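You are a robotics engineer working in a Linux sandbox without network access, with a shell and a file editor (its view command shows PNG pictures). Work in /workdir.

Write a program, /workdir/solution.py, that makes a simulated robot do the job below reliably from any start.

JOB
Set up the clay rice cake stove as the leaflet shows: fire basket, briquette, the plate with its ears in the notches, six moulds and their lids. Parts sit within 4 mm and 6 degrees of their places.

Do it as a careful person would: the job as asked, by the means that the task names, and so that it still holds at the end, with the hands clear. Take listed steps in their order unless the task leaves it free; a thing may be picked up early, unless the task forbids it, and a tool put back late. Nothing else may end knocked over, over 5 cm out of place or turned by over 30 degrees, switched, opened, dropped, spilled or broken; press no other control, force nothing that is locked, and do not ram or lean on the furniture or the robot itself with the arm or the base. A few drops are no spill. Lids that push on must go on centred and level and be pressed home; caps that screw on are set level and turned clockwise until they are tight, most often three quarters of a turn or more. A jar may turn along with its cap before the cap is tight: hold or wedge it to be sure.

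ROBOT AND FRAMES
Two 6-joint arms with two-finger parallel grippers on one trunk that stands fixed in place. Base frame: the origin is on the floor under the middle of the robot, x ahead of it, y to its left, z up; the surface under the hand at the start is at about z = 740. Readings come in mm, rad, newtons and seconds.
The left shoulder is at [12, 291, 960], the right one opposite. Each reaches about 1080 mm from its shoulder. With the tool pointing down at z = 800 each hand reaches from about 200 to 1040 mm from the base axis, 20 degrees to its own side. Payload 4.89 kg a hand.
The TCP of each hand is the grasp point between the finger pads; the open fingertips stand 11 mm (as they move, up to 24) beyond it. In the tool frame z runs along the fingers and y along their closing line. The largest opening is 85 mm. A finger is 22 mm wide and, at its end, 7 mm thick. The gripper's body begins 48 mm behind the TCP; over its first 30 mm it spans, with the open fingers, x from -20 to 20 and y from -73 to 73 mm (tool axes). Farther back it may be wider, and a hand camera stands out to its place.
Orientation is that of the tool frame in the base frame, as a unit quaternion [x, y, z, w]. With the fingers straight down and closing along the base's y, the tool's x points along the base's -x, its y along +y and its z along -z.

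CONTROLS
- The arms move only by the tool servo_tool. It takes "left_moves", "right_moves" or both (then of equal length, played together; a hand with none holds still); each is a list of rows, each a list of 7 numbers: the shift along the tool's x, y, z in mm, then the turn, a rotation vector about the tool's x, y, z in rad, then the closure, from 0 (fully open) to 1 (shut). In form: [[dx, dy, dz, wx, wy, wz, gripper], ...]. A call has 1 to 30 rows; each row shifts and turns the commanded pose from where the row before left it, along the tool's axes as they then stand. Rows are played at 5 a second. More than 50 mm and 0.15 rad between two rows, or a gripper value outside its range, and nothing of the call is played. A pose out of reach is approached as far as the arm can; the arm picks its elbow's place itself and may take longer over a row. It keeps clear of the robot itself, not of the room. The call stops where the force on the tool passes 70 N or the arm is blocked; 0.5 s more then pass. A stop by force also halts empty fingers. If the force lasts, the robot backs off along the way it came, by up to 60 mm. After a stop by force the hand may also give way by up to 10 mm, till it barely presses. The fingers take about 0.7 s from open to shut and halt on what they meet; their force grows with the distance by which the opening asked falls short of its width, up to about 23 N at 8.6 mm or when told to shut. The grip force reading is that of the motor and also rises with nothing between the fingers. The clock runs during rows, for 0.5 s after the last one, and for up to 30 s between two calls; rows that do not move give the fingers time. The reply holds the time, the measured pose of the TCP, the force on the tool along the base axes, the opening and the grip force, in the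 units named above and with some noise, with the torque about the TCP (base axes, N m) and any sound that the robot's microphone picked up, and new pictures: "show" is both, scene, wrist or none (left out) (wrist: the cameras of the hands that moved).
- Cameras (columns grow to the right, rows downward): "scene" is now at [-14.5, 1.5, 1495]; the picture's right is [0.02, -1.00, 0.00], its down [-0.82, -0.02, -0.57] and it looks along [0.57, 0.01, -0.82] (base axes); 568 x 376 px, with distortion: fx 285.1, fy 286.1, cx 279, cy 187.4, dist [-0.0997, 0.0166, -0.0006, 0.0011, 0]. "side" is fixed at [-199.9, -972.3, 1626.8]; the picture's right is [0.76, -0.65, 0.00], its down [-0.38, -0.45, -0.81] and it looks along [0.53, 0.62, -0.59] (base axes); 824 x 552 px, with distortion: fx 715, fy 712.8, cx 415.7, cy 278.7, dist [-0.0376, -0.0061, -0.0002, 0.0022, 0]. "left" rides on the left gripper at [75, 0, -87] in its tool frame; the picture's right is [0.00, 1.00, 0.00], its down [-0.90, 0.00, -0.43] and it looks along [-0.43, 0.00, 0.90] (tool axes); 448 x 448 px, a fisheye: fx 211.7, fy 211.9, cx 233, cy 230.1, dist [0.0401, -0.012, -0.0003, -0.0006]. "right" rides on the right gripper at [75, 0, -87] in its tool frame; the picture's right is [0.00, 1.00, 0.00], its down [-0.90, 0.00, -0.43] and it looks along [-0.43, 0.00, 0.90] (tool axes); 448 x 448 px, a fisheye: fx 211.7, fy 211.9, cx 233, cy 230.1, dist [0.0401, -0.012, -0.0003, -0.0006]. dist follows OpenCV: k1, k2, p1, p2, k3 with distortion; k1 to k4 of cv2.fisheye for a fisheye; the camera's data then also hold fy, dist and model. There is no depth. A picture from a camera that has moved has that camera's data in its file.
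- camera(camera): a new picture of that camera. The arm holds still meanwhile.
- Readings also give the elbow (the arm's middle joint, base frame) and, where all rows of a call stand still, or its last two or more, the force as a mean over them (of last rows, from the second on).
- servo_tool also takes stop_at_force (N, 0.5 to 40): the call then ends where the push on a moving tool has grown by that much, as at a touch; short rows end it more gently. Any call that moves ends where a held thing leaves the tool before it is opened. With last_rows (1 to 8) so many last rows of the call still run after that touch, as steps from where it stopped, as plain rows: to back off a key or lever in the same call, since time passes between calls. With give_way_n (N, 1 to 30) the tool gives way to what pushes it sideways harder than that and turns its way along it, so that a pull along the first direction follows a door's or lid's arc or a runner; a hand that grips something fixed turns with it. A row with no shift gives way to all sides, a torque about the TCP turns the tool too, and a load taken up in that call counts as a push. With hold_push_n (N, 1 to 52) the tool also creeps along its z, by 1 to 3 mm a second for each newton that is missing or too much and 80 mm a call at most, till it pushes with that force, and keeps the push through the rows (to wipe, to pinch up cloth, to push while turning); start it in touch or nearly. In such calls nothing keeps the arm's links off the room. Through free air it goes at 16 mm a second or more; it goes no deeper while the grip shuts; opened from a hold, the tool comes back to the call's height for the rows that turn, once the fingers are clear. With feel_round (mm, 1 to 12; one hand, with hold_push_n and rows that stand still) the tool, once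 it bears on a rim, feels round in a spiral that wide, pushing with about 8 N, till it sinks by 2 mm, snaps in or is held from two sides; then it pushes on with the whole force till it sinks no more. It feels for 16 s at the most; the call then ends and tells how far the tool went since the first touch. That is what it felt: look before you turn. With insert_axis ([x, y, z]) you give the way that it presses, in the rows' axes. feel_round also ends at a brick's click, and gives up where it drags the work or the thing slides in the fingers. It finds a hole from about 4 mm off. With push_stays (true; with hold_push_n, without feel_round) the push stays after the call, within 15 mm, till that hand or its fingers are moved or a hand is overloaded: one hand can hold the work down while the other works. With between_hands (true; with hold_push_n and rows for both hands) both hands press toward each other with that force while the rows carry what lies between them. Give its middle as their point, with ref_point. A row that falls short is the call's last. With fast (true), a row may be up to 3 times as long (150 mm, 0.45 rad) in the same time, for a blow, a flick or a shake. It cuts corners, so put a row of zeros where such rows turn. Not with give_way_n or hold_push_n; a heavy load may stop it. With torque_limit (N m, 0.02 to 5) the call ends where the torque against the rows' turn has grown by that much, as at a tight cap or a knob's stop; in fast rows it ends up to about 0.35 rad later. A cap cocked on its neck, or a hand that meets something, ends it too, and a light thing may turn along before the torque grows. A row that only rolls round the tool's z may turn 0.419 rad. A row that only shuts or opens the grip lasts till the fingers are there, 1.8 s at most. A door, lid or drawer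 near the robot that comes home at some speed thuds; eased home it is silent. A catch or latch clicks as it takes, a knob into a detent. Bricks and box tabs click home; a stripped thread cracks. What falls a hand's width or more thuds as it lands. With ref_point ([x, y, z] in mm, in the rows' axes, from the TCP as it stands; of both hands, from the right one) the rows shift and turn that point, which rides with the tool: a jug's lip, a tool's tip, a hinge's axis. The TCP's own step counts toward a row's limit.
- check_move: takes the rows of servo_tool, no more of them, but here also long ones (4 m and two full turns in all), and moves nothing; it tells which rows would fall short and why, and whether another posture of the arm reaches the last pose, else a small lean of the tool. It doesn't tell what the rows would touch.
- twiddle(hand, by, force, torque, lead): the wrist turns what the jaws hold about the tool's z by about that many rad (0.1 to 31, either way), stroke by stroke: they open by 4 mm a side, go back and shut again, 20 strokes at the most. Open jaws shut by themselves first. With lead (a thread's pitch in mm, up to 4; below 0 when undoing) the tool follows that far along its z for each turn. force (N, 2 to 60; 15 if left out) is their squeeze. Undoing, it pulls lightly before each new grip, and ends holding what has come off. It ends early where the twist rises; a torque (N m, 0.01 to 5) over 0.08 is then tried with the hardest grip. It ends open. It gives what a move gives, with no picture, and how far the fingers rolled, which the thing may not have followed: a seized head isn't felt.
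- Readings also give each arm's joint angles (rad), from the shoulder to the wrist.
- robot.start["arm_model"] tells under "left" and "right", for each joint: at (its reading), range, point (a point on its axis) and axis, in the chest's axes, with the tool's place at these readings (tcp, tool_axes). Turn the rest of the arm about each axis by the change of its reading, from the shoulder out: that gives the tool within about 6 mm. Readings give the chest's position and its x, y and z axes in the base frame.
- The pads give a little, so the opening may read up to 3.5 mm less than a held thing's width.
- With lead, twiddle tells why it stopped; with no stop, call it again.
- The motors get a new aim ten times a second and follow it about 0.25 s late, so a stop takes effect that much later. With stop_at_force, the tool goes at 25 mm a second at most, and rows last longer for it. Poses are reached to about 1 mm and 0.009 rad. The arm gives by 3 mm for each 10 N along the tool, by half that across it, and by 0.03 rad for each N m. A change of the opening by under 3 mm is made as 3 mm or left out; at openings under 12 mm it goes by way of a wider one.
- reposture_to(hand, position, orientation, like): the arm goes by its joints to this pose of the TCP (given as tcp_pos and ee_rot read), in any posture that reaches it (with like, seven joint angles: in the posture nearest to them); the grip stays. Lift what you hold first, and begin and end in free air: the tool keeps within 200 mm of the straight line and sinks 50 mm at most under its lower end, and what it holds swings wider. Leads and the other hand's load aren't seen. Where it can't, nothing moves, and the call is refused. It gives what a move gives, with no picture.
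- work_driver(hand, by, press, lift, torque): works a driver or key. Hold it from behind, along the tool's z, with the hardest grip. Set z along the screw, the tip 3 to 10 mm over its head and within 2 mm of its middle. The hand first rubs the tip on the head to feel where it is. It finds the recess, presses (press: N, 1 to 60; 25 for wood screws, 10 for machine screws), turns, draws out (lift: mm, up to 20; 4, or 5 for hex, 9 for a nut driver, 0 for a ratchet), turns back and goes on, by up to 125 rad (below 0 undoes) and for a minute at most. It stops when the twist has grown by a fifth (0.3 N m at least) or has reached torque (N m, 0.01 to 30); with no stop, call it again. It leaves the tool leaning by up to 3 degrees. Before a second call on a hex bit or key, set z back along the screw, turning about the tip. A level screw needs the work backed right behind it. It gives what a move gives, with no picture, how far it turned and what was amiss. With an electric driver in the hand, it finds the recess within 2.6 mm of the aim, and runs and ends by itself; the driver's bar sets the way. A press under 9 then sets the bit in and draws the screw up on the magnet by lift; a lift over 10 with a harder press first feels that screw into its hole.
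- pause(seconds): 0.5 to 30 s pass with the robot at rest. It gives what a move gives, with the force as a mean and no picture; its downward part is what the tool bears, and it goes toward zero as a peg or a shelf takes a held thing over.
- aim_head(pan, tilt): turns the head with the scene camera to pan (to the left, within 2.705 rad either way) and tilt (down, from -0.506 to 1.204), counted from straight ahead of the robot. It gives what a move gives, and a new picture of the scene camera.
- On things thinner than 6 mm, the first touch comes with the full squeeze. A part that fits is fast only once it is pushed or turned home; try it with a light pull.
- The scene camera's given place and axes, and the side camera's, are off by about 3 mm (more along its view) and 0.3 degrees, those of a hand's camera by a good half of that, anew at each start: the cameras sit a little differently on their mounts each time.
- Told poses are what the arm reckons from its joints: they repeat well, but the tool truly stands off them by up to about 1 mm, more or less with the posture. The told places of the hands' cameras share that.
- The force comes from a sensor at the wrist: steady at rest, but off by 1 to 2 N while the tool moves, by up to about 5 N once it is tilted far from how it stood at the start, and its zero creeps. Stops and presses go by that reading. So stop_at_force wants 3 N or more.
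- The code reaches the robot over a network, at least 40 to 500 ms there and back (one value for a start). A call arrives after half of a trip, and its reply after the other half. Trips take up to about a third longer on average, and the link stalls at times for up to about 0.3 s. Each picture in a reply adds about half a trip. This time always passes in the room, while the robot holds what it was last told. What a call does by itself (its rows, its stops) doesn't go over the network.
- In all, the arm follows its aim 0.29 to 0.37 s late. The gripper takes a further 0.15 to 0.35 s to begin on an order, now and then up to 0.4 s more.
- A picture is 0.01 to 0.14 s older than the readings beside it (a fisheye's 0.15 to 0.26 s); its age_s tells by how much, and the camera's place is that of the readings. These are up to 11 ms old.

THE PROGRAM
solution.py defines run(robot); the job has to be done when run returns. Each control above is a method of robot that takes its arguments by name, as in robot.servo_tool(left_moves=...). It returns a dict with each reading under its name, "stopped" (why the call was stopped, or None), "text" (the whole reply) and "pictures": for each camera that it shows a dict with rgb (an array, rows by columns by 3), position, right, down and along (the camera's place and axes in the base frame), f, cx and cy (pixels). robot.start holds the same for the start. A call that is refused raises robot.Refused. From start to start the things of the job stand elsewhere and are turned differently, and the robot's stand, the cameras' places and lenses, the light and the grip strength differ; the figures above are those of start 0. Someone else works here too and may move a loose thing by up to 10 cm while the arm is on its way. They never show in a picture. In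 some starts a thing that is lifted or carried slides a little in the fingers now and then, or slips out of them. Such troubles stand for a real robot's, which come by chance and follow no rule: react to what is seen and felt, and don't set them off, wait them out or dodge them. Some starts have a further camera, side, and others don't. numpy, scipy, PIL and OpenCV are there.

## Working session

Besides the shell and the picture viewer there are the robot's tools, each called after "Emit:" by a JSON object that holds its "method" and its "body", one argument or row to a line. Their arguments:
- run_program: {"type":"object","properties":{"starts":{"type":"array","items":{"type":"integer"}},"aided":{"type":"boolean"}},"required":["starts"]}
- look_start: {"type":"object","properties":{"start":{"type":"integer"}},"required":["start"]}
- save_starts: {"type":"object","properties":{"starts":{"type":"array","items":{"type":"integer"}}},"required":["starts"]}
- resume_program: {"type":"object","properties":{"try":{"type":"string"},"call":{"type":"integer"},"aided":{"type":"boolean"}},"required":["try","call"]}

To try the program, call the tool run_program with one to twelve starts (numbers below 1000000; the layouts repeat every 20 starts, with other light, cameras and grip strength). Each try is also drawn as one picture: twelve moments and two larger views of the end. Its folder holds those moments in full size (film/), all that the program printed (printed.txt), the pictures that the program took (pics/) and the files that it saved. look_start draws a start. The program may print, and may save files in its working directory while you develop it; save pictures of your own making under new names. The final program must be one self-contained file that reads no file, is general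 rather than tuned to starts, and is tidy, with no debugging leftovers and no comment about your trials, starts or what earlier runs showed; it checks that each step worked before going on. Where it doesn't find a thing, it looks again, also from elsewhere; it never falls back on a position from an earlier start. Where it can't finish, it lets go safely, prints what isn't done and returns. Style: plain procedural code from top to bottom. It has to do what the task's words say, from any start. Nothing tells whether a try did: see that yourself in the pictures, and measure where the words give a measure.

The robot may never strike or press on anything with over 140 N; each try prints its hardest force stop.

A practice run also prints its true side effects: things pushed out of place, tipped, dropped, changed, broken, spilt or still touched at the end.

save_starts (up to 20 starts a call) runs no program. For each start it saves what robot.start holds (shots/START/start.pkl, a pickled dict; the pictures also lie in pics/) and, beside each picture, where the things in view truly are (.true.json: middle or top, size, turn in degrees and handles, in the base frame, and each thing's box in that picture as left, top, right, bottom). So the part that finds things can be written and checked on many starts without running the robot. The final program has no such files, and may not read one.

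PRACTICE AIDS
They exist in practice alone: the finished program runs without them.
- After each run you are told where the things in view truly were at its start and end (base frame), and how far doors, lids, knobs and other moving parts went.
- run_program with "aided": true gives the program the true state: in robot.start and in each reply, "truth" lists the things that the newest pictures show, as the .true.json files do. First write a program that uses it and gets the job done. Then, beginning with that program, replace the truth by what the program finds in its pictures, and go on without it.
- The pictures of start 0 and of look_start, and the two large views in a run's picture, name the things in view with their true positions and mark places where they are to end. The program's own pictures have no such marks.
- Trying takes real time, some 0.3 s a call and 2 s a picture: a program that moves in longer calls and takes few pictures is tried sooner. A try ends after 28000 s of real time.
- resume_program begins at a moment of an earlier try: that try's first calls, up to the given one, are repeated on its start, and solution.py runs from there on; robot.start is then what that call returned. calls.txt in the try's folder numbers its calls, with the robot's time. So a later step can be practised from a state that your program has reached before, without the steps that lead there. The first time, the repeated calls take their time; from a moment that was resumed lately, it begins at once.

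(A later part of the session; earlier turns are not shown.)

Emit:
{"method": "run_program", "body": {
  "starts": [1,9,10,13],
  "aided": true
}}

```text
start 1: the program ran to its end; ended at 363 s after 137 calls; force stops 0; side effects: none; picture: runs/006_start1/film.png
truly, at the start (base frame, mm): fire basket middle [576.0, 300.0, 757.0], turned -171.0 degrees; charcoal briquette middle [610.0, 186.0, 762.0], turned 21.0 degrees; mould plate middle [777.0, 279.0, 765.0], turned -89.0 degrees; clay mould middle [869.0, -198.0, 755.0], turned -100.0 degrees; clay lid middle [649.0, -192.0, 757.0], turned 88.0 degrees; clay mould middle [838.0, -285.0, 755.0], turned -9.0 degrees; clay lid middle [671.0, -394.0, 757.0], turned 77.0 degrees; clay mould middle [958.0, -381.0, 755.0], turned 34.0 degrees; clay lid middle [842.0, -459.0, 757.0], turned 164.0 degrees; clay mould middle [739.0, -205.0, 755.0], turned 160.0 degrees; clay lid middle [539.0, 35.0, 757.0], turned 21.0 degrees; clay mould middle [690.0, -304.0, 755.0], turned -113.0 degrees; clay lid middle [562.0, -189.0, 757.0], turned -132.0 degrees; clay mould middle [651.0, -491.0, 755.0], turned -92.0 degrees; clay lid middle [588.0, -299.0, 757.0], turned -82.0 degrees; clay brazier middle [757.0, -10.0, 799.0], turned -90.0 degrees
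truly, at the end (base frame, mm): fire basket middle [757.0, -11.0, 801.0], turned -173.0 degrees; charcoal briquette middle [758.0, -10.0, 810.0], turned 21.0 degrees; mould plate middle [757.0, -10.0, 868.0], turned -90.0 degrees; clay mould middle [827.0, -9.0, 851.0], turned 140.0 degrees; clay lid middle [827.0, -9.0, 877.0], turned 28.0 degrees; clay mould middle [793.0, 53.0, 851.0], turned 50.0 degrees; clay lid middle [792.0, 54.0, 877.0], turned 136.0 degrees; clay mould middle [809.0, -108.0, 882.0], turned 25.0 degrees; clay lid middle [719.0, 54.0, 865.0], turned 104.0 degrees; clay mould middle [684.0, -9.0, 851.0], turned 76.0 degrees; clay lid middle [686.0, -10.0, 877.0], turned 36.0 degrees; clay mould middle [721.0, -70.0, 851.0], turned -54.0 degrees; clay lid middle [721.0, -70.0, 877.0], turned -72.0 degrees; clay mould middle [792.0, -71.0, 853.0], turned -151.0 degrees; clay lid middle [793.0, -72.0, 883.0], turned -141.0 degrees; bottom bearing middle [597.0, -680.0, 751.0], turned -90.0 degrees
 0.3 0.1] op 39.6 0.0 F [-0.4, -0.8, -0.2] [0.11, -0.05, 0.0]  []
   grip 0 16.4 24.5 [-0.4, -0.9, 0.2] None
 327.8 right [ 562.  -189.   812.9] err [-0.2 -0.6  0. ] [0.2 0.3 0.1] op 16.4 25.1 F [-0.7, 0.1, -0.6] [-0.03, -0.1, 0.0]  []
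   TRUTH ('clay lid', [563.0, -189.0, 787.0], -132.0, 0, [770.0, 805.0])
 331.7 right [721.2 -71.9 922.9] err [ 0.4 -0.2  0.1] [0.1 0.6 0.3] op 16.4 24.8 F [0.2, -0.1, -1.4] [0.0, 0.04, 0.01]  []
   TRUTH ('clay lid', [722.0, -70.0, 897.0], -72.0, 0, [880.0, 915.0])
 334.5 right [721.2 -71.9 896.9] err [-0.2 -0.3  6.5] [0.  0.4 0.3] op 16.4 24.9 F [-0.3, 0.6, 0.6] [-0.08, -0.06, 0.02] stopped in row 10 (right hand): the force on the tool changed by as much as was asked; the commanded pose now lies on the row's line, as far along as  []
   grip 30 29.6 0.1 [-0.4, 0.0, 0.2] None
 337.7 right [721.  -72.2 960. ] err [-0.1 -0.3 -0.4] [-0.  -0.2 -0.3] op 29.6 0.0 F [0.1, -0.4, -1.3] [0.05, 0.01, -0.01]  []
   TRUTH ('clay lid', [721.0, -70.0, 877.0], -72.0, 0, [860.0, 895.0])
 341.8 right [ 588.  -299.   827.9] err [-0.8  0.2 -0.6] [ 0.  -0.2 -0.1] op 39.6 0.1 F [-0.5, -0.2, -1.2] [0.04, -0.06, 0.01]  []
 343.3 right [ 588.  -299.   782.9] err [ 0.   0.4 -0.6] [ 0.  -0.2 -0.1] op 39.6 0.0 F [-0.3, -0.4, -0.2] [0.03, -0.03, -0.01]  []
   grip 0 16.8 24.8 [-0.3, -0.8, 0.0] None
 346.4 right [ 588.  -299.   812.9] err [-0.3  0.5 -0.6] [ 0.  -0.2 -0.1] op 16.8 24.7 F [-0.5, -1.0, -1.1] [0.15, -0.08, -0.01]  []
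   TRUTH ('clay lid', [588.0, -298.0, 788.0], -82.0, 0, [770.0, 805.0])
 350.4 right [792.8 -71.9 922.9] err [-0.2 -0.4  0.4] [ 0.   0.  -0.1] op 16.8 24.8 F [-0.4, -0.1, -0.8] [0.03, -0.04, 0.0]  []
   TRUTH ('clay lid', [793.0, -73.0, 898.0], -141.0, 21, [870.0, 926.0])
 352.8 right [792.8 -71.9 896.9] err [ 0.  -0.5 11.8] [ 0.   0.  -0.1] op 16.8 24.6 F [-0.8, -0.8, 1.0] [0.14, -0.13, 0.01] stopped in row 8 (right hand): the force on the tool changed by as much as was asked; the commanded pose now lies on the row's line, as far along as t []
   grip 30 29.6 0.1 [-0.7, -0.8, 0.5] None
 356.0 right [792.8 -72.4 960. ] err [0.  0.  0.3] [ 0.   0.  -0.1] op 29.6 0.2 F [-0.6, -0.2, -0.7] [0.03, -0.08, -0.02]  []
   TRUTH ('clay lid', [793.0, -72.0, 883.0], -141.0, 16, [857.0, 909.0])
 358.9 right [817. -10. 970.] err [ 0.  -0.1 -0.1] [-0.1  0.   0.1] op 29.6 0.0 F [-0.2, -0.6, 1.0] [0.08, -0.03, 0.01]  []
 362.6 right [ 450. -420. 1000.] err [-0.2  0.6 -1.9] [ 0.  -0.1  0.1] op 29.6 0.0 F [-0.5, -0.3, 0.0] [0.02, -0.05, 0.0]  []

start 9: the program ran to its end; ended at 362 s after 132 calls; force stops 0; side effects: none; picture: runs/006_start9/film.png
truly, at the start (base frame, mm): fire basket middle [364.0, 395.0, 757.0], turned -96.0 degrees; charcoal briquette middle [320.0, 204.0, 762.0], turned 10.0 degrees; mould plate middle [562.0, 491.0, 765.0], turned 87.0 degrees; clay mould middle [747.0, -321.0, 755.0], turned 151.0 degrees; clay lid middle [568.0, -366.0, 757.0], turned 154.0 degrees; clay mould middle [772.0, -217.0, 755.0], turned -168.0 degrees; clay lid middle [515.0, -243.0, 757.0], turned -68.0 degrees; clay mould middle [647.0, -204.0, 755.0], turned -87.0 degrees; clay lid middle [809.0, -105.0, 757.0], turned -34.0 degrees; clay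 mould middle [615.0, -59.0, 755.0], turned -70.0 degrees; clay lid middle [375.0, 61.0, 757.0], turned -138.0 degrees; clay mould middle [521.0, -36.0, 755.0], turned -84.0 degrees; clay lid middle [340.0, -113.0, 757.0], turned 157.0 degrees; clay mould middle [461.0, -117.0, 755.0], turned 90.0 degrees; clay lid middle [402.0, -247.0, 757.0], turned 155.0 degrees; clay brazier middle [557.0, 140.0, 799.0], turned -90.0 degrees
truly, at the end (base frame, mm): fire basket middle [557.0, 140.0, 801.0], turned -94.0 degrees; charcoal briquette middle [557.0, 140.0, 810.0], turned 7.0 degrees; mould plate middle [556.0, 140.0, 868.0], turned 90.0 degrees; clay mould middle [774.0, -336.0, 762.0], turned -178.0 degrees; clay lid middle [629.0, 140.0, 865.0], turned 155.0 degrees; clay mould middle [592.0, 202.0, 851.0], turned -108.0 degrees; clay lid middle [594.0, 203.0, 877.0], turned -8.0 degrees; clay mould middle [521.0, 201.0, 851.0], turned -148.0 degrees; clay lid middle [522.0, 202.0, 877.0], turned -94.0 degrees; clay mould middle [486.0, 140.0, 851.0], turned -171.0 degrees; clay lid middle [486.0, 139.0, 877.0], turned -164.0 degrees; clay mould middle [521.0, 78.0, 851.0], turned -102.0 degrees; clay lid middle [522.0, 78.0, 877.0], turned -143.0 degrees; clay mould middle [593.0, 78.0, 851.0], turned 30.0 degrees; clay lid middle [593.0, 78.0, 877.0], turned 101.0 degrees; bottom bearing middle [397.0, -530.0, 751.0], turned -90.0 degrees
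r [ 0.2  0.2 -1. ] [ 0.3 -0.3  0. ] op 39.5 0.1 F [0.4, -0.1, 0.0] [0.01, 0.06, 0.03]  []
   grip 0 16.8 21.9 [0.2, -0.2, 0.2] None
 322.3 right [ 340.  -113.   812.9] err [-0.2  0.1 -0.8] [ 0.3 -0.3  0. ] op 16.8 21.8 F [1.0, -0.6, -0.8] [0.07, 0.14, 0.0]  []
   TRUTH ('clay lid', [339.0, -113.0, 787.0], 157.0, 0, [770.0, 805.0])
 326.4 right [521.2  78.1 922.9] err [0.4 0.  0.5] [ 0.2 -0.4  0.1] op 16.8 22.4 F [0.8, -1.1, -0.3] [0.16, 0.09, 0.03]  []
   TRUTH ('clay lid', [522.0, 77.0, 899.0], -143.0, 0, [881.0, 917.0])
 329.7 right [521.2  78.1 896.9] err [0.6 0.  5.2] [ 0.2 -0.4  0. ] op 16.8 21.9 F [0.3, -0.4, 0.1] [0.06, 0.02, 0.02] stopped in row 11 (right hand): the force on the tool changed by as much as was asked; the commanded pose now lies on the row's line, as far along as  []
   grip 30 29.7 0.0 [0.4, -0.4, 0.2] None
 333.3 right [521.9  78.1 960. ] err [-0.5  0.1 -0.2] [-0.3  0.1  0. ] op 29.7 0.1 F [1.0, -0.3, 0.1] [0.03, 0.14, 0.0]  []
   TRUTH ('clay lid', [522.0, 78.0, 877.0], -143.0, 0, [860.0, 895.0])
 337.6 right [ 402.  -247.   827.9] err [-1.2  0.   1.3] [-0.1  0.1  0. ] op 39.5 0.0 F [0.6, -1.4, -1.0] [0.19, 0.07, 0.03]  []
 339.4 right [ 402.  -247.   782.9] err [-1.5  0.2  1.4] [-0.1  0.1  0. ] op 39.5 0.1 F [0.5, -0.3, 0.0] [0.03, 0.07, 0.03]  []
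   grip 0 16.8 21.8 [0.4, -0.4, 0.3] None
 343.1 right [ 402.  -247.   812.9] err [-1.7  0.2  1. ] [-0.1  0.1  0. ] op 16.8 21.9 F [0.3, -0.3, -1.6] [0.05, 0.02, -0.02]  []
   TRUTH ('clay lid', [402.0, -247.0, 787.0], 156.0, 0, [769.0, 805.0])
 347.5 right [592.8  78.1 922.9] err [-0.4  0.1  0.3] [-0.2  0.3 -0. ] op 16.8 21.4 F [0.7, -0.6, -0.4] [0.08, 0.08, 0.02]  []
   TRUTH ('clay lid', [593.0, 77.0, 896.0], 100.0, 0, [879.0, 914.0])
 350.6 right [592.8  78.1 896.9] err [-0.2  0.4  7.5] [-0.2  0.3 -0. ] op 16.8 22.0 F [-0.1, -0.8, 1.1] [0.12, -0.01, 0.02] stopped in row 10 (right hand): the force on the tool changed by as much as was asked; the commanded pose now lies on the row's line, as far along as  []
   grip 30 29.7 0.1 [0.1, -0.9, 0.4] None
 354.4 right [592.5  78.5 960. ] err [-0.3 -0.3 -0.1] [ 0.3 -0.2 -0. ] op 29.7 0.0 F [0.1, -1.2, -0.8] [0.16, 0.03, -0.03]  []
   TRUTH ('clay lid', [593.0, 78.0, 877.0], 101.0, 0, [860.0, 895.0])
 357.5 right [617. 140. 970.] err [-0.2 -0.7 -0.7] [ 0.   0.  -0.3] op 29.7 0.0 F [1.1, -1.5, 0.2] [0.2, 0.12, 0.02]  []
 361.7 right [ 450. -420. 1000.] err [-0.9  0.  -2.9] [ 0.1  0.  -0.3] op 29.7 0.0 F [0.6, -0.6, 0.5] [0.08, 0.08, 0.01]  []

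start 10: the program ran to its end; ended at 326 s after 134 calls; force stops 0; side effects: none; picture: runs/006_start10/film.png
truly, at the start (base frame, mm): fire basket middle [251.0, 109.0, 757.0], turned 176.0 degrees; charcoal briquette middle [258.0, -41.0, 762.0], turned 120.0 degrees; mould plate middle [446.0, 328.0, 765.0], turned -5.0 degrees; clay mould middle [544.0, -237.0, 755.0], turned 8.0 degrees; clay lid middle [354.0, -272.0, 757.0], turned -86.0 degrees; clay mould middle [553.0, -371.0, 755.0], turned -147.0 degrees; clay lid middle [353.0, -354.0, 757.0], turned -176.0 degrees; clay mould middle [569.0, -485.0, 755.0], turned -59.0 degrees; clay lid middle [471.0, -555.0, 757.0], turned -161.0 degrees; clay mould middle [442.0, -249.0, 755.0], turned -100.0 degrees; clay lid middle [276.0, -162.0, 757.0], turned 114.0 degrees; clay mould middle [462.0, -344.0, 755.0], turned -69.0 degrees; clay lid middle [277.0, -284.0, 757.0], turned -89.0 degrees; clay mould middle [468.0, -438.0, 755.0], turned -89.0 degrees; clay lid middle [268.0, -404.0, 757.0], turned 130.0 degrees; clay brazier middle [457.0, -60.0, 799.0], turned -90.0 degrees
truly, at the end (base frame, mm): fire basket middle [458.0, -59.0, 801.0], turned 178.0 degrees; charcoal briquette middle [458.0, -61.0, 810.0], turned 120.0 degrees; mould plate middle [456.0, -60.0, 868.0], turned -90.0 degrees; clay mould middle [527.0, -59.0, 851.0], turned -108.0 degrees; clay lid middle [529.0, -59.0, 877.0], turned -150.0 degrees; clay mould middle [492.0, 2.0, 851.0], turned -91.0 degrees; clay lid middle [492.0, 3.0, 877.0], turned -115.0 degrees; clay mould middle [421.0, 1.0, 851.0], turned -121.0 degrees; clay lid middle [422.0, 3.0, 877.0], turned 139.0 degrees;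 clay mould middle [385.0, -60.0, 851.0], turned 174.0 degrees; clay lid middle [386.0, -60.0, 877.0], turned 80.0 degrees; clay mould middle [422.0, -121.0, 851.0], turned -9.0 degrees; clay lid middle [277.0, -284.0, 757.0], turned -89.0 degrees; clay mould middle [493.0, -123.0, 851.0], turned -150.0 degrees; clay lid middle [268.0, -404.0, 757.0], turned 130.0 degrees; clay brazier middle [457.0, -60.0, 799.0], turned -90.0 degrees
.0 F [-0.3, 0.3, -0.5] [-0.03, -0.03, 0.0]  []
   TRUTH ('clay lid', [386.0, -60.0, 877.0], 80.0, 0, [860.0, 895.0])
 288.2 right [ 277.  -284.   827.9] err [ 0.4 -0.3  0.2] [-0.1  0.2  0.3] op 39.6 0.1 F [0.0, 0.0, -0.6] [0.0, 0.01, -0.01]  []
 289.4 right [ 277.  -284.   782.9] err [-0.6  0.  32.4] [-0.1  0.2  0.3] op 39.6 0.1 F [-0.2, 0.2, 0.2] [-0.01, -0.02, 0.01]  []
   grip 0 0.0 18.0 [0.0, -0.1, 0.0] None
 292.4 right [ 277.  -284.   812.9] err [-0.6  0.   2.4] [-0.1  0.2  0.3] op 0.0 17.7 F [-0.2, 0.1, 0.2] [-0.01, -0.03, 0.02]  []
   TRUTH ('clay lid', [277.0, -284.0, 757.0], -89.0, 0, [740.0, 775.0])
 296.2 right [ 421.2 -121.9  922.9] err [-0.4 -0.6  1.7] [-0.1 -0.1  0.3] op 0.0 17.7 F [0.5, 0.4, -0.1] [-0.06, 0.08, 0.01]  []
   TRUTH ('clay lid', [386.0, -60.0, 877.0], 80.0, 0, [860.0, 895.0])
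 299.2 right [ 421.2 -121.9  896.9] err [-0.1  0.2  1.6] [-0.1 -0.1  0.3] op 0.0 17.7 F [-0.4, 0.4, -0.3] [-0.05, -0.05, 0.01]  []
   grip 30 30.0 0.1 [-0.3, 0.3, -0.5] None
 302.7 right [ 421.2 -121.9  960. ] err [-0.6  0.1  1.6] [-0.   0.3  0.2] op 30.0 0.0 F [-0.2, 0.7, -0.6] [-0.1, -0.03, -0.01]  []
   TRUTH ('clay lid', [386.0, -60.0, 877.0], 80.0, 0, [860.0, 895.0])
 306.3 right [ 268.  -404.   827.9] err [-0.3 -0.4 35. ] [0.1 0.1 0.2] op 40.0 0.1 F [0.3, -0.3, -0.1] [0.05, 0.07, -0.01]  []
 307.2 right [ 268.  -404.   782.9] err [-0.5 -0.2 78.7] [0.1 0.1 0.2] op 40.0 0.1 F [0.2, -0.3, 0.4] [0.04, 0.02, 0.0]  []
   grip 0 0.0 17.1 [0.3, 0.3, 0.0] None
 309.9 right [ 268.  -404.   812.9] err [-0.5 -0.2 48.7] [0.1 0.1 0.2] op 0.0 18.0 F [0.3, -0.3, 0.3] [0.04, 0.05, 0.0]  []
   TRUTH ('clay lid', [268.0, -404.0, 757.0], 130.0, 0, [740.0, 775.0])
 313.7 right [ 492.8 -121.9  922.9] err [ 0.6 -0.4 -0.4] [-0.1 -0.1 -0.1] op 0.0 17.9 F [0.0, 0.9, 0.1] [-0.13, 0.02, 0.01]  []
   TRUTH ('clay lid', [529.0, -59.0, 877.0], -150.0, 0, [860.0, 895.0])
 316.7 right [ 492.8 -121.9  896.9] err [ 0.6 -0.5 -0.5] [-0.1 -0.1 -0.1] op 0.0 17.7 F [0.2, -0.1, 0.3] [0.0, 0.03, 0.01]  []
   grip 30 30.0 0.1 [0.1, -0.3, 0.3] None
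 320.1 right [ 492.8 -121.9  960. ] err [ 0.1 -0.8 -0.3] [-0.1 -0.1 -0.1] op 30.0 0.0 F [0.2, 0.2, -0.6] [-0.01, 0.04, -0.01]  []
   TRUTH ('clay lid', [529.0, -59.0, 877.0], -150.0, 0, [860.0, 895.0])
 322.9 right [517. -60. 970.] err [ 1.1 -0.3 -0.6] [-0.1 -0.2 -0.1] op 30.0 0.1 F [-0.3, 0.6, -0.3] [-0.08, -0.04, -0.01]  []
 325.7 right [ 450. -420. 1000.] err [ 0.5  0.1 -1.1] [ 0.  -0.2 -0.1] op 30.0 0.0 F [-0.1, 0.3, 0.2] [-0.04, 0.0, 0.0]  []

start 13: the program ran to its end; ended at 347 s after 146 calls; force stops 2, the hardest at 70 N; side effects: none; picture: runs/006_start13/film.png
truly, at the start (base frame, mm): fire basket middle [271.0, 262.0, 757.0], turned -74.0 degrees; charcoal briquette middle [274.0, 106.0, 762.0], turned -117.0 degrees; mould plate middle [478.0, 383.0, 765.0], turned -94.0 degrees; clay mould middle [549.0, -147.0, 755.0], turned -84.0 degrees; clay lid middle [309.0, -368.0, 757.0], turned 89.0 degrees; clay mould middle [399.0, -427.0, 755.0], turned 151.0 degrees; clay lid middle [687.0, -195.0, 757.0], turned 124.0 degrees; clay mould middle [701.0, -320.0, 755.0], turned -146.0 degrees; clay lid middle [514.0, -382.0, 757.0], turned -23.0 degrees; clay mould middle [435.0, -134.0, 755.0], turned -80.0 degrees; clay lid middle [232.0, -284.0, 757.0], turned -78.0 degrees; clay mould middle [528.0, -257.0, 755.0], turned -113.0 degrees; clay lid middle [259.0, -74.0, 757.0], turned 175.0 degrees; clay mould middle [399.0, -317.0, 755.0], turned -24.0 degrees; clay lid middle [278.0, -177.0, 757.0], turned 14.0 degrees; leaflet middle [738.0, 84.0, 873.0], turned -86.0 degrees
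truly, at the end (base frame, mm): fire basket middle [271.0, 262.0, 757.0], turned -74.0 degrees; charcoal briquette middle [457.0, 36.0, 798.0], turned -127.0 degrees; mould plate middle [456.0, 88.0, 884.0], turned -89.0 degrees; clay mould middle [530.0, 87.0, 873.0], turned -96.0 degrees; clay lid middle [309.0, -368.0, 757.0], turned 89.0 degrees; clay mould middle [492.0, 151.0, 873.0], turned -149.0 degrees; clay lid middle [489.0, 147.0, 899.0], turned -177.0 degrees; clay mould middle [421.0, 153.0, 873.0], turned 155.0 degrees; clay lid middle [420.0, 151.0, 900.0], turned -82.0 degrees; clay mould middle [385.0, 90.0, 867.0], turned -162.0 degrees; clay lid middle [232.0, -284.0, 757.0], turned -78.0 degrees; clay mould middle [421.0, 28.0, 863.0], turned -53.0 degrees; clay lid middle [421.0, 27.0, 889.0], turned -125.0 degrees; clay mould middle [492.0, 29.0, 863.0], turned -83.0 degrees; clay lid middle [492.0, 28.0, 889.0], turned -46.0 degrees; bottom bearing middle [297.0, -630.0, 751.0], turned -90.0 degrees
err [ 1.   0.9 -0.5] [ 0.  -0.1  0.1] op 40.1 0.1 F [0.3, -0.2, 0.3] [0.03, 0.03, -0.01]  []
   grip 0 16.8 24.2 [0.1, -0.2, 0.3] None
 312.8 right [259.  -74.  812.9] err [ 0.9  1.  -0.2] [ 0.  -0.1  0.1] op 16.8 23.7 F [0.3, 0.3, -1.0] [-0.04, 0.02, -0.01]  []
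   TRUTH ('clay lid', [259.0, -73.0, 788.0], 174.0, 0, [770.0, 805.0])
 316.7 right [421.2  28.1 922.9] err [ 0.4  1.  -0.2] [-0.3 -0.2  0. ] op 16.8 23.7 F [0.1, 0.2, -0.2] [-0.03, 0.01, -0.01]  []
   TRUTH ('clay lid', [421.0, 28.0, 898.0], -126.0, 0, [880.0, 916.0])
 318.7 right [421.2  28.1 896.9] err [ 0.8  1.2 19.3] [-0.  -0.2 -0.2] op 16.8 24.1 F [0.1, 0.2, 1.0] [0.08, 0.03, -0.02] stopped in row 6 (right hand): the force on the tool changed by as much as was asked; the commanded pose now lies on the row's line, as far along as t []
   grip 30 29.5 0.0 [0.1, 0.2, 0.1] None
 322.0 right [422.   29.3 960. ] err [-0.1 -0.2 -0.5] [-0.  -0.2 -0.2] op 29.5 0.1 F [0.3, 0.1, -0.4] [-0.03, 0.03, 0.0]  []
   TRUTH ('clay lid', [421.0, 30.0, 892.0], -125.0, 0, [875.0, 910.0])
 326.2 right [ 278.  -177.   827.9] err [ 0.  -1.1 -0.1] [-0.1  0.1  0.2] op 39.6 0.1 F [0.3, -0.4, 0.4] [0.06, 0.03, -0.02]  []
 327.7 right [ 278.  -177.   782.9] err [ 0.3 -1.  -0.1] [-0.1  0.1  0.2] op 39.6 0.1 F [0.1, 0.2, 0.4] [-0.03, 0.0, -0.01]  []
   grip 0 16.3 23.5 [0.1, 0.1, 0.6] None
 331.0 right [ 278.  -177.   812.9] err [ 0.2 -1.1  0.2] [-0.1  0.1  0.2] op 16.3 23.6 F [0.2, -0.2, -0.4] [0.02, 0.03, 0.0]  []
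   TRUTH ('clay lid', [278.0, -178.0, 788.0], 14.0, 0, [770.0, 805.0])
 334.9 right [492.8  28.1 922.9] err [-0.9 -0.2 -0.2] [ 0.3 -0.   0.1] op 16.3 23.0 F [0.1, -0.1, 0.1] [0.01, 0.01, -0.01]  []
   TRUTH ('clay lid', [491.0, 28.0, 897.0], -46.0, 0, [880.0, 915.0])
 336.8 right [492.8  28.1 896.9] err [-0.6 -0.4 19. ] [ 0.3 -0.   0.1] op 16.3 23.5 F [0.6, 0.0, 0.3] [0.04, 0.05, -0.01] stopped in row 5 (right hand): the force on the tool changed by as much as was asked; the commanded pose now lies on the row's line, as far along as t []
   grip 30 30.5 0.0 [0.1, -0.2, 0.6] None
 340.1 right [492.1  27.7 960. ] err [0.5 0.2 0.3] [-0.1  0.1  0.1] op 30.5 0.1 F [0.1, 0.0, -0.2] [-0.01, 0.02, -0.03]  []
   TRUTH ('clay lid', [492.0, 28.0, 889.0], -46.0, 4, [869.0, 909.0])
 343.1 right [517.  90. 970.] err [ 0.8  0.7 -0.7] [-0.5 -0.1  0. ] op 30.5 0.1 F [0.2, -0.3, -0.3] [0.04, 0.01, -0.03]  []
 346.6 right [ 450. -420. 1000.] err [0.1 1.  2.3] [-0.2  0.1  0. ] op 30.5 0.1 F [0.0, 0.8, 0.1] [-0.1, -0.01, -0.02]  []
```

```bash
cd /workdir; ls runs; grep -n -E "MOVED|LOST|Error" runs/00[6-9]*/printed.txt | cut -c1-300
```

```text
002_start0
003_start0
004_start0
005_start0
006_start1
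006_start10
006_start13
006_start9
runs/006_start10/printed.txt:66:MOVED [ 569. -485.  740.] {'name': 'clay mould', 'centre': [638.0, -413.0, 755.0], 'size': [55.0, 58.0, 30.0], 'yaw': -62.0, 'tilt': 0, 'foot_top_z': [740.0, 770.0]}
runs/006_start13/printed.txt:13:LOST clock: 25.4
runs/006_start13/printed.txt:47:LOST clock: 37.5
runs/006_start13/printed.txt:97:MOVED [478. 383. 740.] {'name': 'mould plate', 'centre': [400.0, 417.0, 765.0], 'size': [268.0, 224.0, 51.0], 'yaw': -91.0, 'tilt': 0, 'foot_top_z': [740.0, 791.0]}
runs/006_start9/printed.txt:18:MOVED [320. 204. 740.] {'name': 'charcoal briquette', 'centre': [385.0, 275.0, 762.0], 'size': [58.0, 58.0, 44.0], 'yaw': 7.0, 'tilt': 0, 'foot_top_z': [740.0, 784.0]}
runs/006_start9/printed.txt:52:LOST clock: 107.8
```

```bash
cd /workdir; echo ---1; grep -n -A9 -E "958\. +-381\. +82" runs/006_start1/printed.txt | cut -c1-230; echo ---9; sed -n '44,52p;71,82p' runs/006_start9/printed.txt | cut -c1-330; echo ---13; sed -n '6,14p' runs/006_start13/printed.txt | cut -c1-400; sed -n '15,36p' runs/006_start13/printed.txt | grep -E "left_|stop"| cut -c1-300; sed -n '76,96p' runs/006_start13/printed.txt | cut -c1-260; echo; grep -h TRUTH runs/006_start{1,9,10}/printed.txt | awk -F'], ' '{split($2,a,","); if (a[2]+0>0) print}'
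```

```text
---1
65: 132.5 right [ 958.  -381.   824.1] err [ -7.7  16.8 134.5] [ 0.2 -0.3  2.3] op 76.4 0.0 F [0.3, -0.6, 0.0] [0.08, 0.04, -0.01]  []
66- 135.4 right [ 958.  -381.   779.1] err [-0.1 -0.4  0.2] [0.2 0.1 0.2] op 76.4 0.0 F [0.5, -0.6, -0.5] [0.08, 0.07, 0.0]  []
67-   grip 0 58.0 24.6 [0.1, -0.6, -1.0] None
68- 139.4 right [ 958.  -381.   809.1] err [ 0.1 -0.7 -0.5] [0.1 0.1 0.2] op 58.0 25.1 F [0.1, -0.2, -1.2] [0.02, 0.03, 0.0]  []
69-   TRUTH ('clay mould', [959.0, -381.0, 785.0], 34.0, 0, [769.0, 800.0])
70- 141.3 right [721.2  51.9 895.1] err [ 235.6 -433.1   45.3] [-0.2 -0.3 60.3] op 58.0 24.8 F [0.6, -1.3, -1.6] [0.19, 0.09, -0.01]  []
71-   TRUTH ('clay mould', [793.0, 53.0, 851.0], 50.0, 0, [836.0, 866.0])
72- 170.2 right [721.2  51.9 869.1] err [  92.5 -169.6   28.2] [-0.2 -0.3 23.3] op 58.0 24.7 F [-0.3, 0.3, 1.0] [-0.03, 0.03, 0.0] stopped in row 4 (right hand): the force on the tool changed by as much as was asked; the commanded
73-   grip 66 66.0 0.0 [0.2, -0.5, 0.4] None
74- 174.1 right [ 813.8 -117.7  960. ] err [-0.2  0.5 -1.1] [-0.1 -0.1  0.2] op 66.0 0.1 F [0.2, -1.0, -0.5] [0.14, 0.04, 0.01]  []
---9
  94.5 right [617. 140. 970.] err [-0.2 -0.3 -0.8] [ 0.1 -0.1  0. ] op 85.0 0.0 F [0.4, -0.3, 0.0] [0.02, 0.04, -0.01]  []
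  99.7 right [ 747.  -321.   824.1] err [-0.6 -0.3 -1. ] [ 0.2 -0.1  0. ] op 76.3 0.0 F [0.9, -0.7, -0.6] [0.1, 0.11, 0.0]  []
 101.4 right [ 747.  -321.   779.1] err [-0.5  0.  -0.6] [ 0.2 -0.1  0. ] op 76.3 0.0 F [1.0, -0.6, 1.1] [0.09, 0.12, 0.01]  []
   grip 0 57.7 21.9 [1.0, -1.0, 0.6] None
 105.7 right [ 747.  -321.   809.1] err [-0.6  0.2 -1. ] [ 0.2 -0.1  0. ] op 57.7 21.6 F [1.1, -0.4, -1.2] [0.04, 0.17, 0.0]  []
   TRUTH ('clay mould', [747.0, -321.0, 785.0], 151.0, 0, [770.0, 800.0])
 107.8 right [628.5 140.  895.1] err [ 118.2 -461.    56.4] [0. 0. 0.] op 6.3 1.5 F [1.2, -1.1, -1.0] [0.16, 0.14, 0.0] stopped in row 4 (right hand): the held thing left the tool; the commanded pose is now the measured one []
   TRUTH ('clay mould', [615.0, -59.0, 755.0], -70.0, 0, [740.0, 770.0])
LOST clock: 107.8
chest axes: [[1.0, -0.0001, 0.0], [0.0001, 1.0, 0.0], [0.0, 0.0, 1.0]]
head pan, tilt: [0.143, 0.949]
stopped in row 4 (right hand): the held thing left the tool; the commanded pose is now the measured one
 109.5 right [ 776.7 -321.   960. ] err [0.  0.4 0.4] [0.  0.1 0. ] op 85.0 0.0 F [0.7, -0.4, -1.1] [0.05, 0.09, 0.0]  []
   TRUTH ('clay mould', [774.0, -336.0, 762.0], -178.0, 57, [721.0, 803.0])
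 113.2 right [ 772.  -217.   824.1] err [-0.1  0.2 -0.2] [0.  0.1 0. ] op 75.9 0.1 F [0.7, -0.1, 0.1] [0.0, 0.09, 0.01]  []
 114.9 right [ 772.  -217.   779.1] err [-0.1  0.2 -0.1] [0.  0.1 0. ] op 75.9 0.1 F [0.8, -0.1, 1.0] [0.01, 0.12, 0.0]  []
   grip 0 56.7 21.8 [0.8, 0.0, 0.8] None
 119.3 right [ 772.  -217.   809.1] err [-0.2  0.4  0. ] [0.  0.1 0. ] op 56.7 21.4 F [0.8, -0.8, -1.5] [0.12, 0.09, 0.0]  []
   TRUTH ('clay mould', [772.0, -217.0, 785.0], -168.0, 0, [770.0, 800.0])
 124.2 right [592.8 201.9 895.1] err [-0.6  0.2 -0.4] [ 0.3  0.  -0.3] op 56.7 21.8 F [1.3, 0.2, -0.4] [-0.03, 0.19, 0.01]  []
   TRUTH ('clay mould', [592.0, 202.0, 871.0], -108.0, 0, [855.0, 886.0])
---13
  18.4 left [271.  319.1 824.4] err [-0.4 -8.3 90. ] [0.2 0.  0.1] op 25.7 0.2 F [-0.6, -0.3, 0.7] [0.07, -0.11, 0.01]  []
  19.5 left [271.  310.5 780.2] err [ -0.5   0.8 134.1] [0.3 0.  0.1] op 25.7 0.1 F [-0.5, -0.5, 0.3] [0.1, -0.09, 0.01]  []
   grip 0 0.0 19.3 [-0.7, -0.7, 0.6] None
  22.4 left [271.  310.5 810.2] err [ -0.5   1.  102.9] [0.2 0.  0.1] op 0.0 18.7 F [-0.7, -0.5, 0.6] [0.11, -0.1, 0.01]  []
   TRUTH ('fire basket', [271.0, 262.0, 757.0], -74.0, 0, [740.0, 774.0])
  25.4 left [457.  138.5 844.2] err [ 0.7 -4.8 19.6] [-0.7  0.2 -0.1] op 8.9 0.1 F [-1.1, -4.5, 3.5] [0.0, -0.05, 0.03] stopped in row 11 (left hand): the force on the tool passed its limit at 70 N (the readings are from after the stop); the commanded pose is now the me []
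   TRUTH ('fire basket', [271.0, 262.0, 757.0], -74.0, 0, [740.0, 774.0])
LOST clock: 25.4
left_tcp_pos: [457.7, 133.7, 863.8]
left_ee_rot: [0.001, 0.995, -0.102, -0.002]
left_contact_force: [-1.1, -4.5, 3.5]
left_mean force: [-7.54, 0.15, 27.78]
left_wrist_torque: [0.0, -0.05, 0.03]
left_opening: 8.9
left_gripper_force: 0.1
left_joint angles: [0.244, 0.171, 0.0, 2.204, 2.423, 1.372, 0.246]
left_elbow: [129.0, 395.9, 1379.0]
stops so far: 1, the hardest at 70 N
   grip 0 0.0 18.8 [-0.3, -0.6, 0.3] None
  46.7 left [271.  310.5 810.2] err [  0.2   1.9 102.5] [ 0.2 -0.1  0. ] op 0.0 19.1 F [-0.5, -0.4, 0.7] [0.08, -0.08, 0.02]  []
   TRUTH ('fire basket', [271.0, 262.0, 757.0], -74.0, 0, [740.0, 774.0])
  49.9 left [457.  138.5 844.2] err [ 1.  -3.4 18.2] [-0.3 -0.3 -0.2] op 0.0 19.2 F [-8.3, -7.2, 46.6] [0.26, 0.14, -0.04]  []
   TRUTH ('fire basket', [271.0, 262.0, 757.0], -74.0, 0, [740.0, 774.0])
  51.1 left [457.  138.5 818.2] err [ 1.3 -3.4 44.3] [-0.3 -0.  -0.2] op 0.0 18.9 F [-0.6, -2.8, 1.8] [0.07, -0.06, 0.03] stopped in row 2 (left hand): the force on the tool changed by as much as was asked; the commanded pose now lies on the row's line, as far
   grip 14 15.1 0.1 [1.0, -2.3, 2.8] None
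  54.6 left [458.3 135.1 930. ] err [-1.   1.6 -0.1] [0.1 0.4 0.4] op 13.9 0.1 F [-0.4, -0.6, 0.0] [0.09, -0.06, 0.0]  []
   TRUTH ('fire basket', [271.0, 262.0, 757.0], -74.0, 0, [740.0, 774.0])
  59.0 left [274.  106.  828.1] err [-1.   1.   0.4] [0.2 0.2 0.5] op 80.4 0.0 F [0.0, -0.2, 0.0] [0.05, 0.0, -0.02]  []
  60.5 left [274.  106.  783.1] err [-1.  1.  0.] [0.2 0.2 0.5] op 80.4 0.0 F [0.1, -0.2, 0.0] [0.04, 0.02, 0.0]  []
   grip 0 57.1 23.8 [-0.2, -0.1, 0.0] None
  64.7 left [274.  106.  813.1] err [-1.1  1.  -0.2] [0.1 0.2 0.5] op 57.1 23.6 F [0.3, -0.1, -1.4] [0.01, 0.04, -0.02]  []
   TRUTH ('charcoal briquette', [274.0, 107.0, 792.0], -117.0, 0, [769.0, 814.0])
  68.0 left [457.   90.  851.1] err [ 1.  -0.2  4.8] [-0.1 -0.2  0.3] op 57.1 23.7 F [1.1, -7.7, 10.3] [0.03, 0.05, -0.03]  []
   TRUTH ('charcoal briquette', [459.0, 90.0, 834.0], -117.0, 0, [812.0, 857.0])
  69.4 left [457.   90.  825.1] err [ 1.1 -0.3 30. ] [-0.5 -0.2  0.3] op 57.6 23.5 F [0.3, -4.6, 0.1] [-0.12, 0.03, -0.01] stopped in row 3 (left hand): the force on the tool changed by as much as was asked; the commanded pose now lies on the row's line, as fa
   grip 66 66.7 0.5 [0.4, -0.5, 0.0] None
  73.1 left [458.1  89.7 930. ] err [-1.1  1.4 -0.9] [ 0.5  0.3 -0.2] op 66.7 0.0 F [0.0, -0.2, -0.2] [0.02, -0.01, -0.03]  []
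   TRUTH ('charcoal briquette', [457.0, 36.0, 798.0], -127.0, 43, [756.0, 841.0])
  77.0 left [478.  383.  828.3] err [-1.5  2.2  2.9] [ 0.7  0.4 -0.1] op 59.5 0.0 F [0.4, -0.2, 0.6] [0.05, 0.04, -0.01]  []

   TRUTH ('fire basket', [576.0, 301.0, 784.0], -171.0, 3, [764.0, 804.0])
   TRUTH ('fire basket', [756.0, -10.0, 811.0], -173.0, 5, [790.0, 832.0])
   TRUTH ('clay mould', [684.0, -9.0, 870.0], 76.0, 1, [855.0, 886.0])
   TRUTH ('clay mould', [792.0, -70.0, 870.0], -151.0, 2, [854.0, 886.0])
   TRUTH ('clay mould', [792.0, -71.0, 853.0], -151.0, 5, [836.0, 871.0])
   TRUTH ('clay lid', [793.0, -73.0, 898.0], -141.0, 21, [870.0, 926.0])
   TRUTH ('clay lid', [793.0, -72.0, 883.0], -141.0, 16, [857.0, 909.0])
   TRUTH ('fire basket', [365.0, 396.0, 784.0], -95.0, 4, [764.0, 805.0])
   TRUTH ('fire basket', [557.0, 140.0, 818.0], -95.0, 4, [798.0, 839.0])
   TRUTH ('clay mould', [774.0, -336.0, 762.0], -178.0, 57, [721.0, 803.0])
   TRUTH ('fire basket', [253.0, 110.0, 784.0], 178.0, 4, [763.0, 805.0])
   TRUTH ('fire basket', [458.0, -59.0, 817.0], 178.0, 4, [796.0, 838.0])
   TRUTH ('clay mould', [493.0, -123.0, 866.0], -150.0, 1, [851.0, 881.0])
```

```bash
cd /workdir; cat > solution.py <<'EOF'
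import numpy as np, pickle
from scipy.spatial.transform import Rotation as Rot
DOWN = np.array([[-1.,0,0],[0,1,0],[0,0,-1]])
def rz(a): return Rot.from_euler('z',a,degrees=True).as_matrix()
def rx(a): return Rot.from_euler('x',a,degrees=True).as_matrix()
def ry(a): return Rot.from_euler('y',a,degrees=True).as_matrix()
def run(robot):
    r=robot.start
    out=[]
    def chk(h,way):
        p0=np.array(r[h+'_tcp_pos']); R0=Rot.from_quat(r[h+'_ee_rot']).as_matrix(); rows=[]
        for p,R in way:
            p=np.array(p,float)
            rows.append([*map(float,R0.T@(p-p0)),*map(float,Rot.from_matrix(R0.T@R).as_rotvec()),0]); p0,R0=p,R
        t=robot.check_move(**{h+'_moves':rows})['text']
        return t
    for h,pts in (('right',[(232,-284),(268,-404),(277,-284),(300,-350),(330,-420),(250,-200),(958,-381),(900,-200),(300,150),(830,200)]),('left',[(232,-284),(268,-404),(271,310),(271,218),(236,53)])):
        for x,y in pts:
            for yaw,lean in ((0,0),(90,0),(-90,0),(170,0),(0,20),(0,-20),(0,35),(60,20),(-60,20)):
                R=rz(yaw)@ry(lean)@DOWN
                t=chk(h,[([x*0.5+250,y,920],R),([x,y,860],R),([x,y,780],R)])
                print(h,x,y,yaw,lean,t[:260].replace('hand would fall short','').replace('(1 is at the shoulder)',''))
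    print(robot.pause(seconds=0.5)['clock'])
EOF
```

```text
(no output)
```

Emit:
{"method": "run_program", "body": {
  "starts": [0]
}}

```text
start 0: the program ran to its end; ended at 40 s after 136 calls; force stops 0; side effects: none; picture: runs/007_start0/film.png
truly, at the start (base frame, mm): fire basket middle [378.0, 242.0, 757.0], turned -103.0 degrees; charcoal briquette middle [383.0, 62.0, 762.0], turned 4.0 degrees; mould plate middle [577.0, 322.0, 765.0], turned -89.0 degrees; clay mould middle [673.0, -140.0, 755.0], turned -42.0 degrees; clay lid middle [463.0, -154.0, 757.0], turned -112.0 degrees; clay mould middle [650.0, -242.0, 755.0], turned -85.0 degrees; clay lid middle [592.0, -335.0, 757.0], turned 75.0 degrees; clay mould middle [698.0, -401.0, 755.0], turned 21.0 degrees; clay lid middle [518.0, -420.0, 757.0], turned 179.0 degrees; clay mould middle [569.0, -150.0, 755.0], turned -78.0 degrees; clay lid middle [347.0, -42.0, 757.0], turned 73.0 degrees; clay mould middle [573.0, -229.0, 755.0], turned -90.0 degrees; clay lid middle [412.0, -270.0, 757.0], turned 94.0 degrees; clay mould middle [433.0, -407.0, 755.0], turned 29.0 degrees; clay lid middle [362.0, -182.0, 757.0], turned 177.0 degrees; clay brazier middle [557.0, 40.0, 799.0], turned -90.0 degrees
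truly, at the end (base frame, mm): fire basket middle [378.0, 242.0, 757.0], turned -103.0 degrees; charcoal briquette middle [383.0, 62.0, 762.0], turned 4.0 degrees; mould plate middle [577.0, 322.0, 765.0], turned -89.0 degrees; clay mould middle [673.0, -140.0, 755.0], turned -42.0 degrees; clay lid middle [463.0, -154.0, 757.0], turned -112.0 degrees; clay mould middle [650.0, -242.0, 755.0], turned -85.0 degrees; clay lid middle [592.0, -335.0, 757.0], turned 75.0 degrees; clay mould middle [698.0, -401.0, 755.0], turned 21.0 degrees; clay lid middle [518.0, -420.0, 757.0], turned 179.0 degrees; clay mould middle [569.0, -150.0, 755.0], turned -78.0 degrees; clay lid middle [347.0, -42.0, 757.0], turned 73.0 degrees; clay mould middle [573.0, -229.0, 755.0], turned -90.0 degrees; clay lid middle [412.0, -270.0, 757.0], turned 94.0 degrees; clay mould middle [433.0, -407.0, 755.0], turned 29.0 degrees; clay lid middle [362.0, -182.0, 757.0], turned 177.0 degrees; clay brazier middle [557.0, 40.0, 799.0], turned -90.0 degrees
w 1, 2, 3 (row 1: the arm would meet the other arm; short by 190.0 mm and 0.367 rad; no clear posture reaches the last pose from here; it does with the tool turned by [-0.489, 0.122, 0.122] rad about the base axes)
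left 271 310 0 0 left : row 3 (row 3: the arm would meet the robot's body; short by 56.0 mm and 0.0 rad; another posture of the arm reaches the last pose)
left 271 310 90 0 left : row 3 (row 3: the arm would meet the robot's body; short by 56.0 mm and 0.0 rad; another posture of the arm reaches the last pose)
left 271 310 -90 0 left : row 3 (row 3: the arm would meet the robot's body; short by 56.0 mm and 0.0 rad; another posture of the arm reaches the last pose)
left 271 310 170 0 left : row 3 (row 3: the arm would meet the robot's body; short by 56.0 mm and 0.0 rad; another posture of the arm reaches the last pose)
left 271 310 0 20 every row is in reach
left 271 310 0 -20 left : row 2, 3 (row 2: the arm would meet the robot's body; short by 75.0 mm and 0.0 rad; no clear posture reaches the last pose from here; it does with the tool turned by [-0.175, 0.192, -0.07] rad about the base axes)
left 271 310 0 35 every row is in reach
left 271 310 60 20 left : row 3 (row 3: the arm would meet the robot's body; short by 18.0 mm and 0.0 rad; no clear posture reaches the last pose from here; it does with the tool turned by [-0.122, -0.209, 0.087] rad about the base axes)
left 271 310 -60 20 every row is in reach
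left 271 218 0 0 every row is in reach
left 271 218 90 0 every row is in reach
left 271 218 -90 0 every row is in reach
left 271 218 170 0 left : row 1, 2, 3 (row 1: joint 6 at its end ; short by 9.0 mm and 0.105 rad; another posture of the arm reaches the last pose)
left 271 218 0 20 every row is in reach
left 271 218 0 -20 left : row 2, 3 (row 2: the arm would meet the robot's body; short by 13.0 mm and 0.0 rad; another posture of the arm reaches the last pose)
left 271 218 0 35 every row is in reach
left 271 218 60 20 every row is in reach
left 271 218 -60 20 every row is in reach
left 236 53 0 0 every row is in reach
left 236 53 90 0 every row is in reach
left 236 53 -90 0 every row is in reach
left 236 53 170 0 left : row 1, 2, 3 (row 1: joint 6 at its end ; short by 42.0 mm and 0.454 rad; another posture of the arm reaches the last pose)
left 236 53 0 20 every row is in reach
left 236 53 0 -20 every row is in reach
left 236 53 0 35 every row is in reach
left 236 53 60 20 every row is in reach
left 236 53 -60 20 every row is in reach
39.9
```

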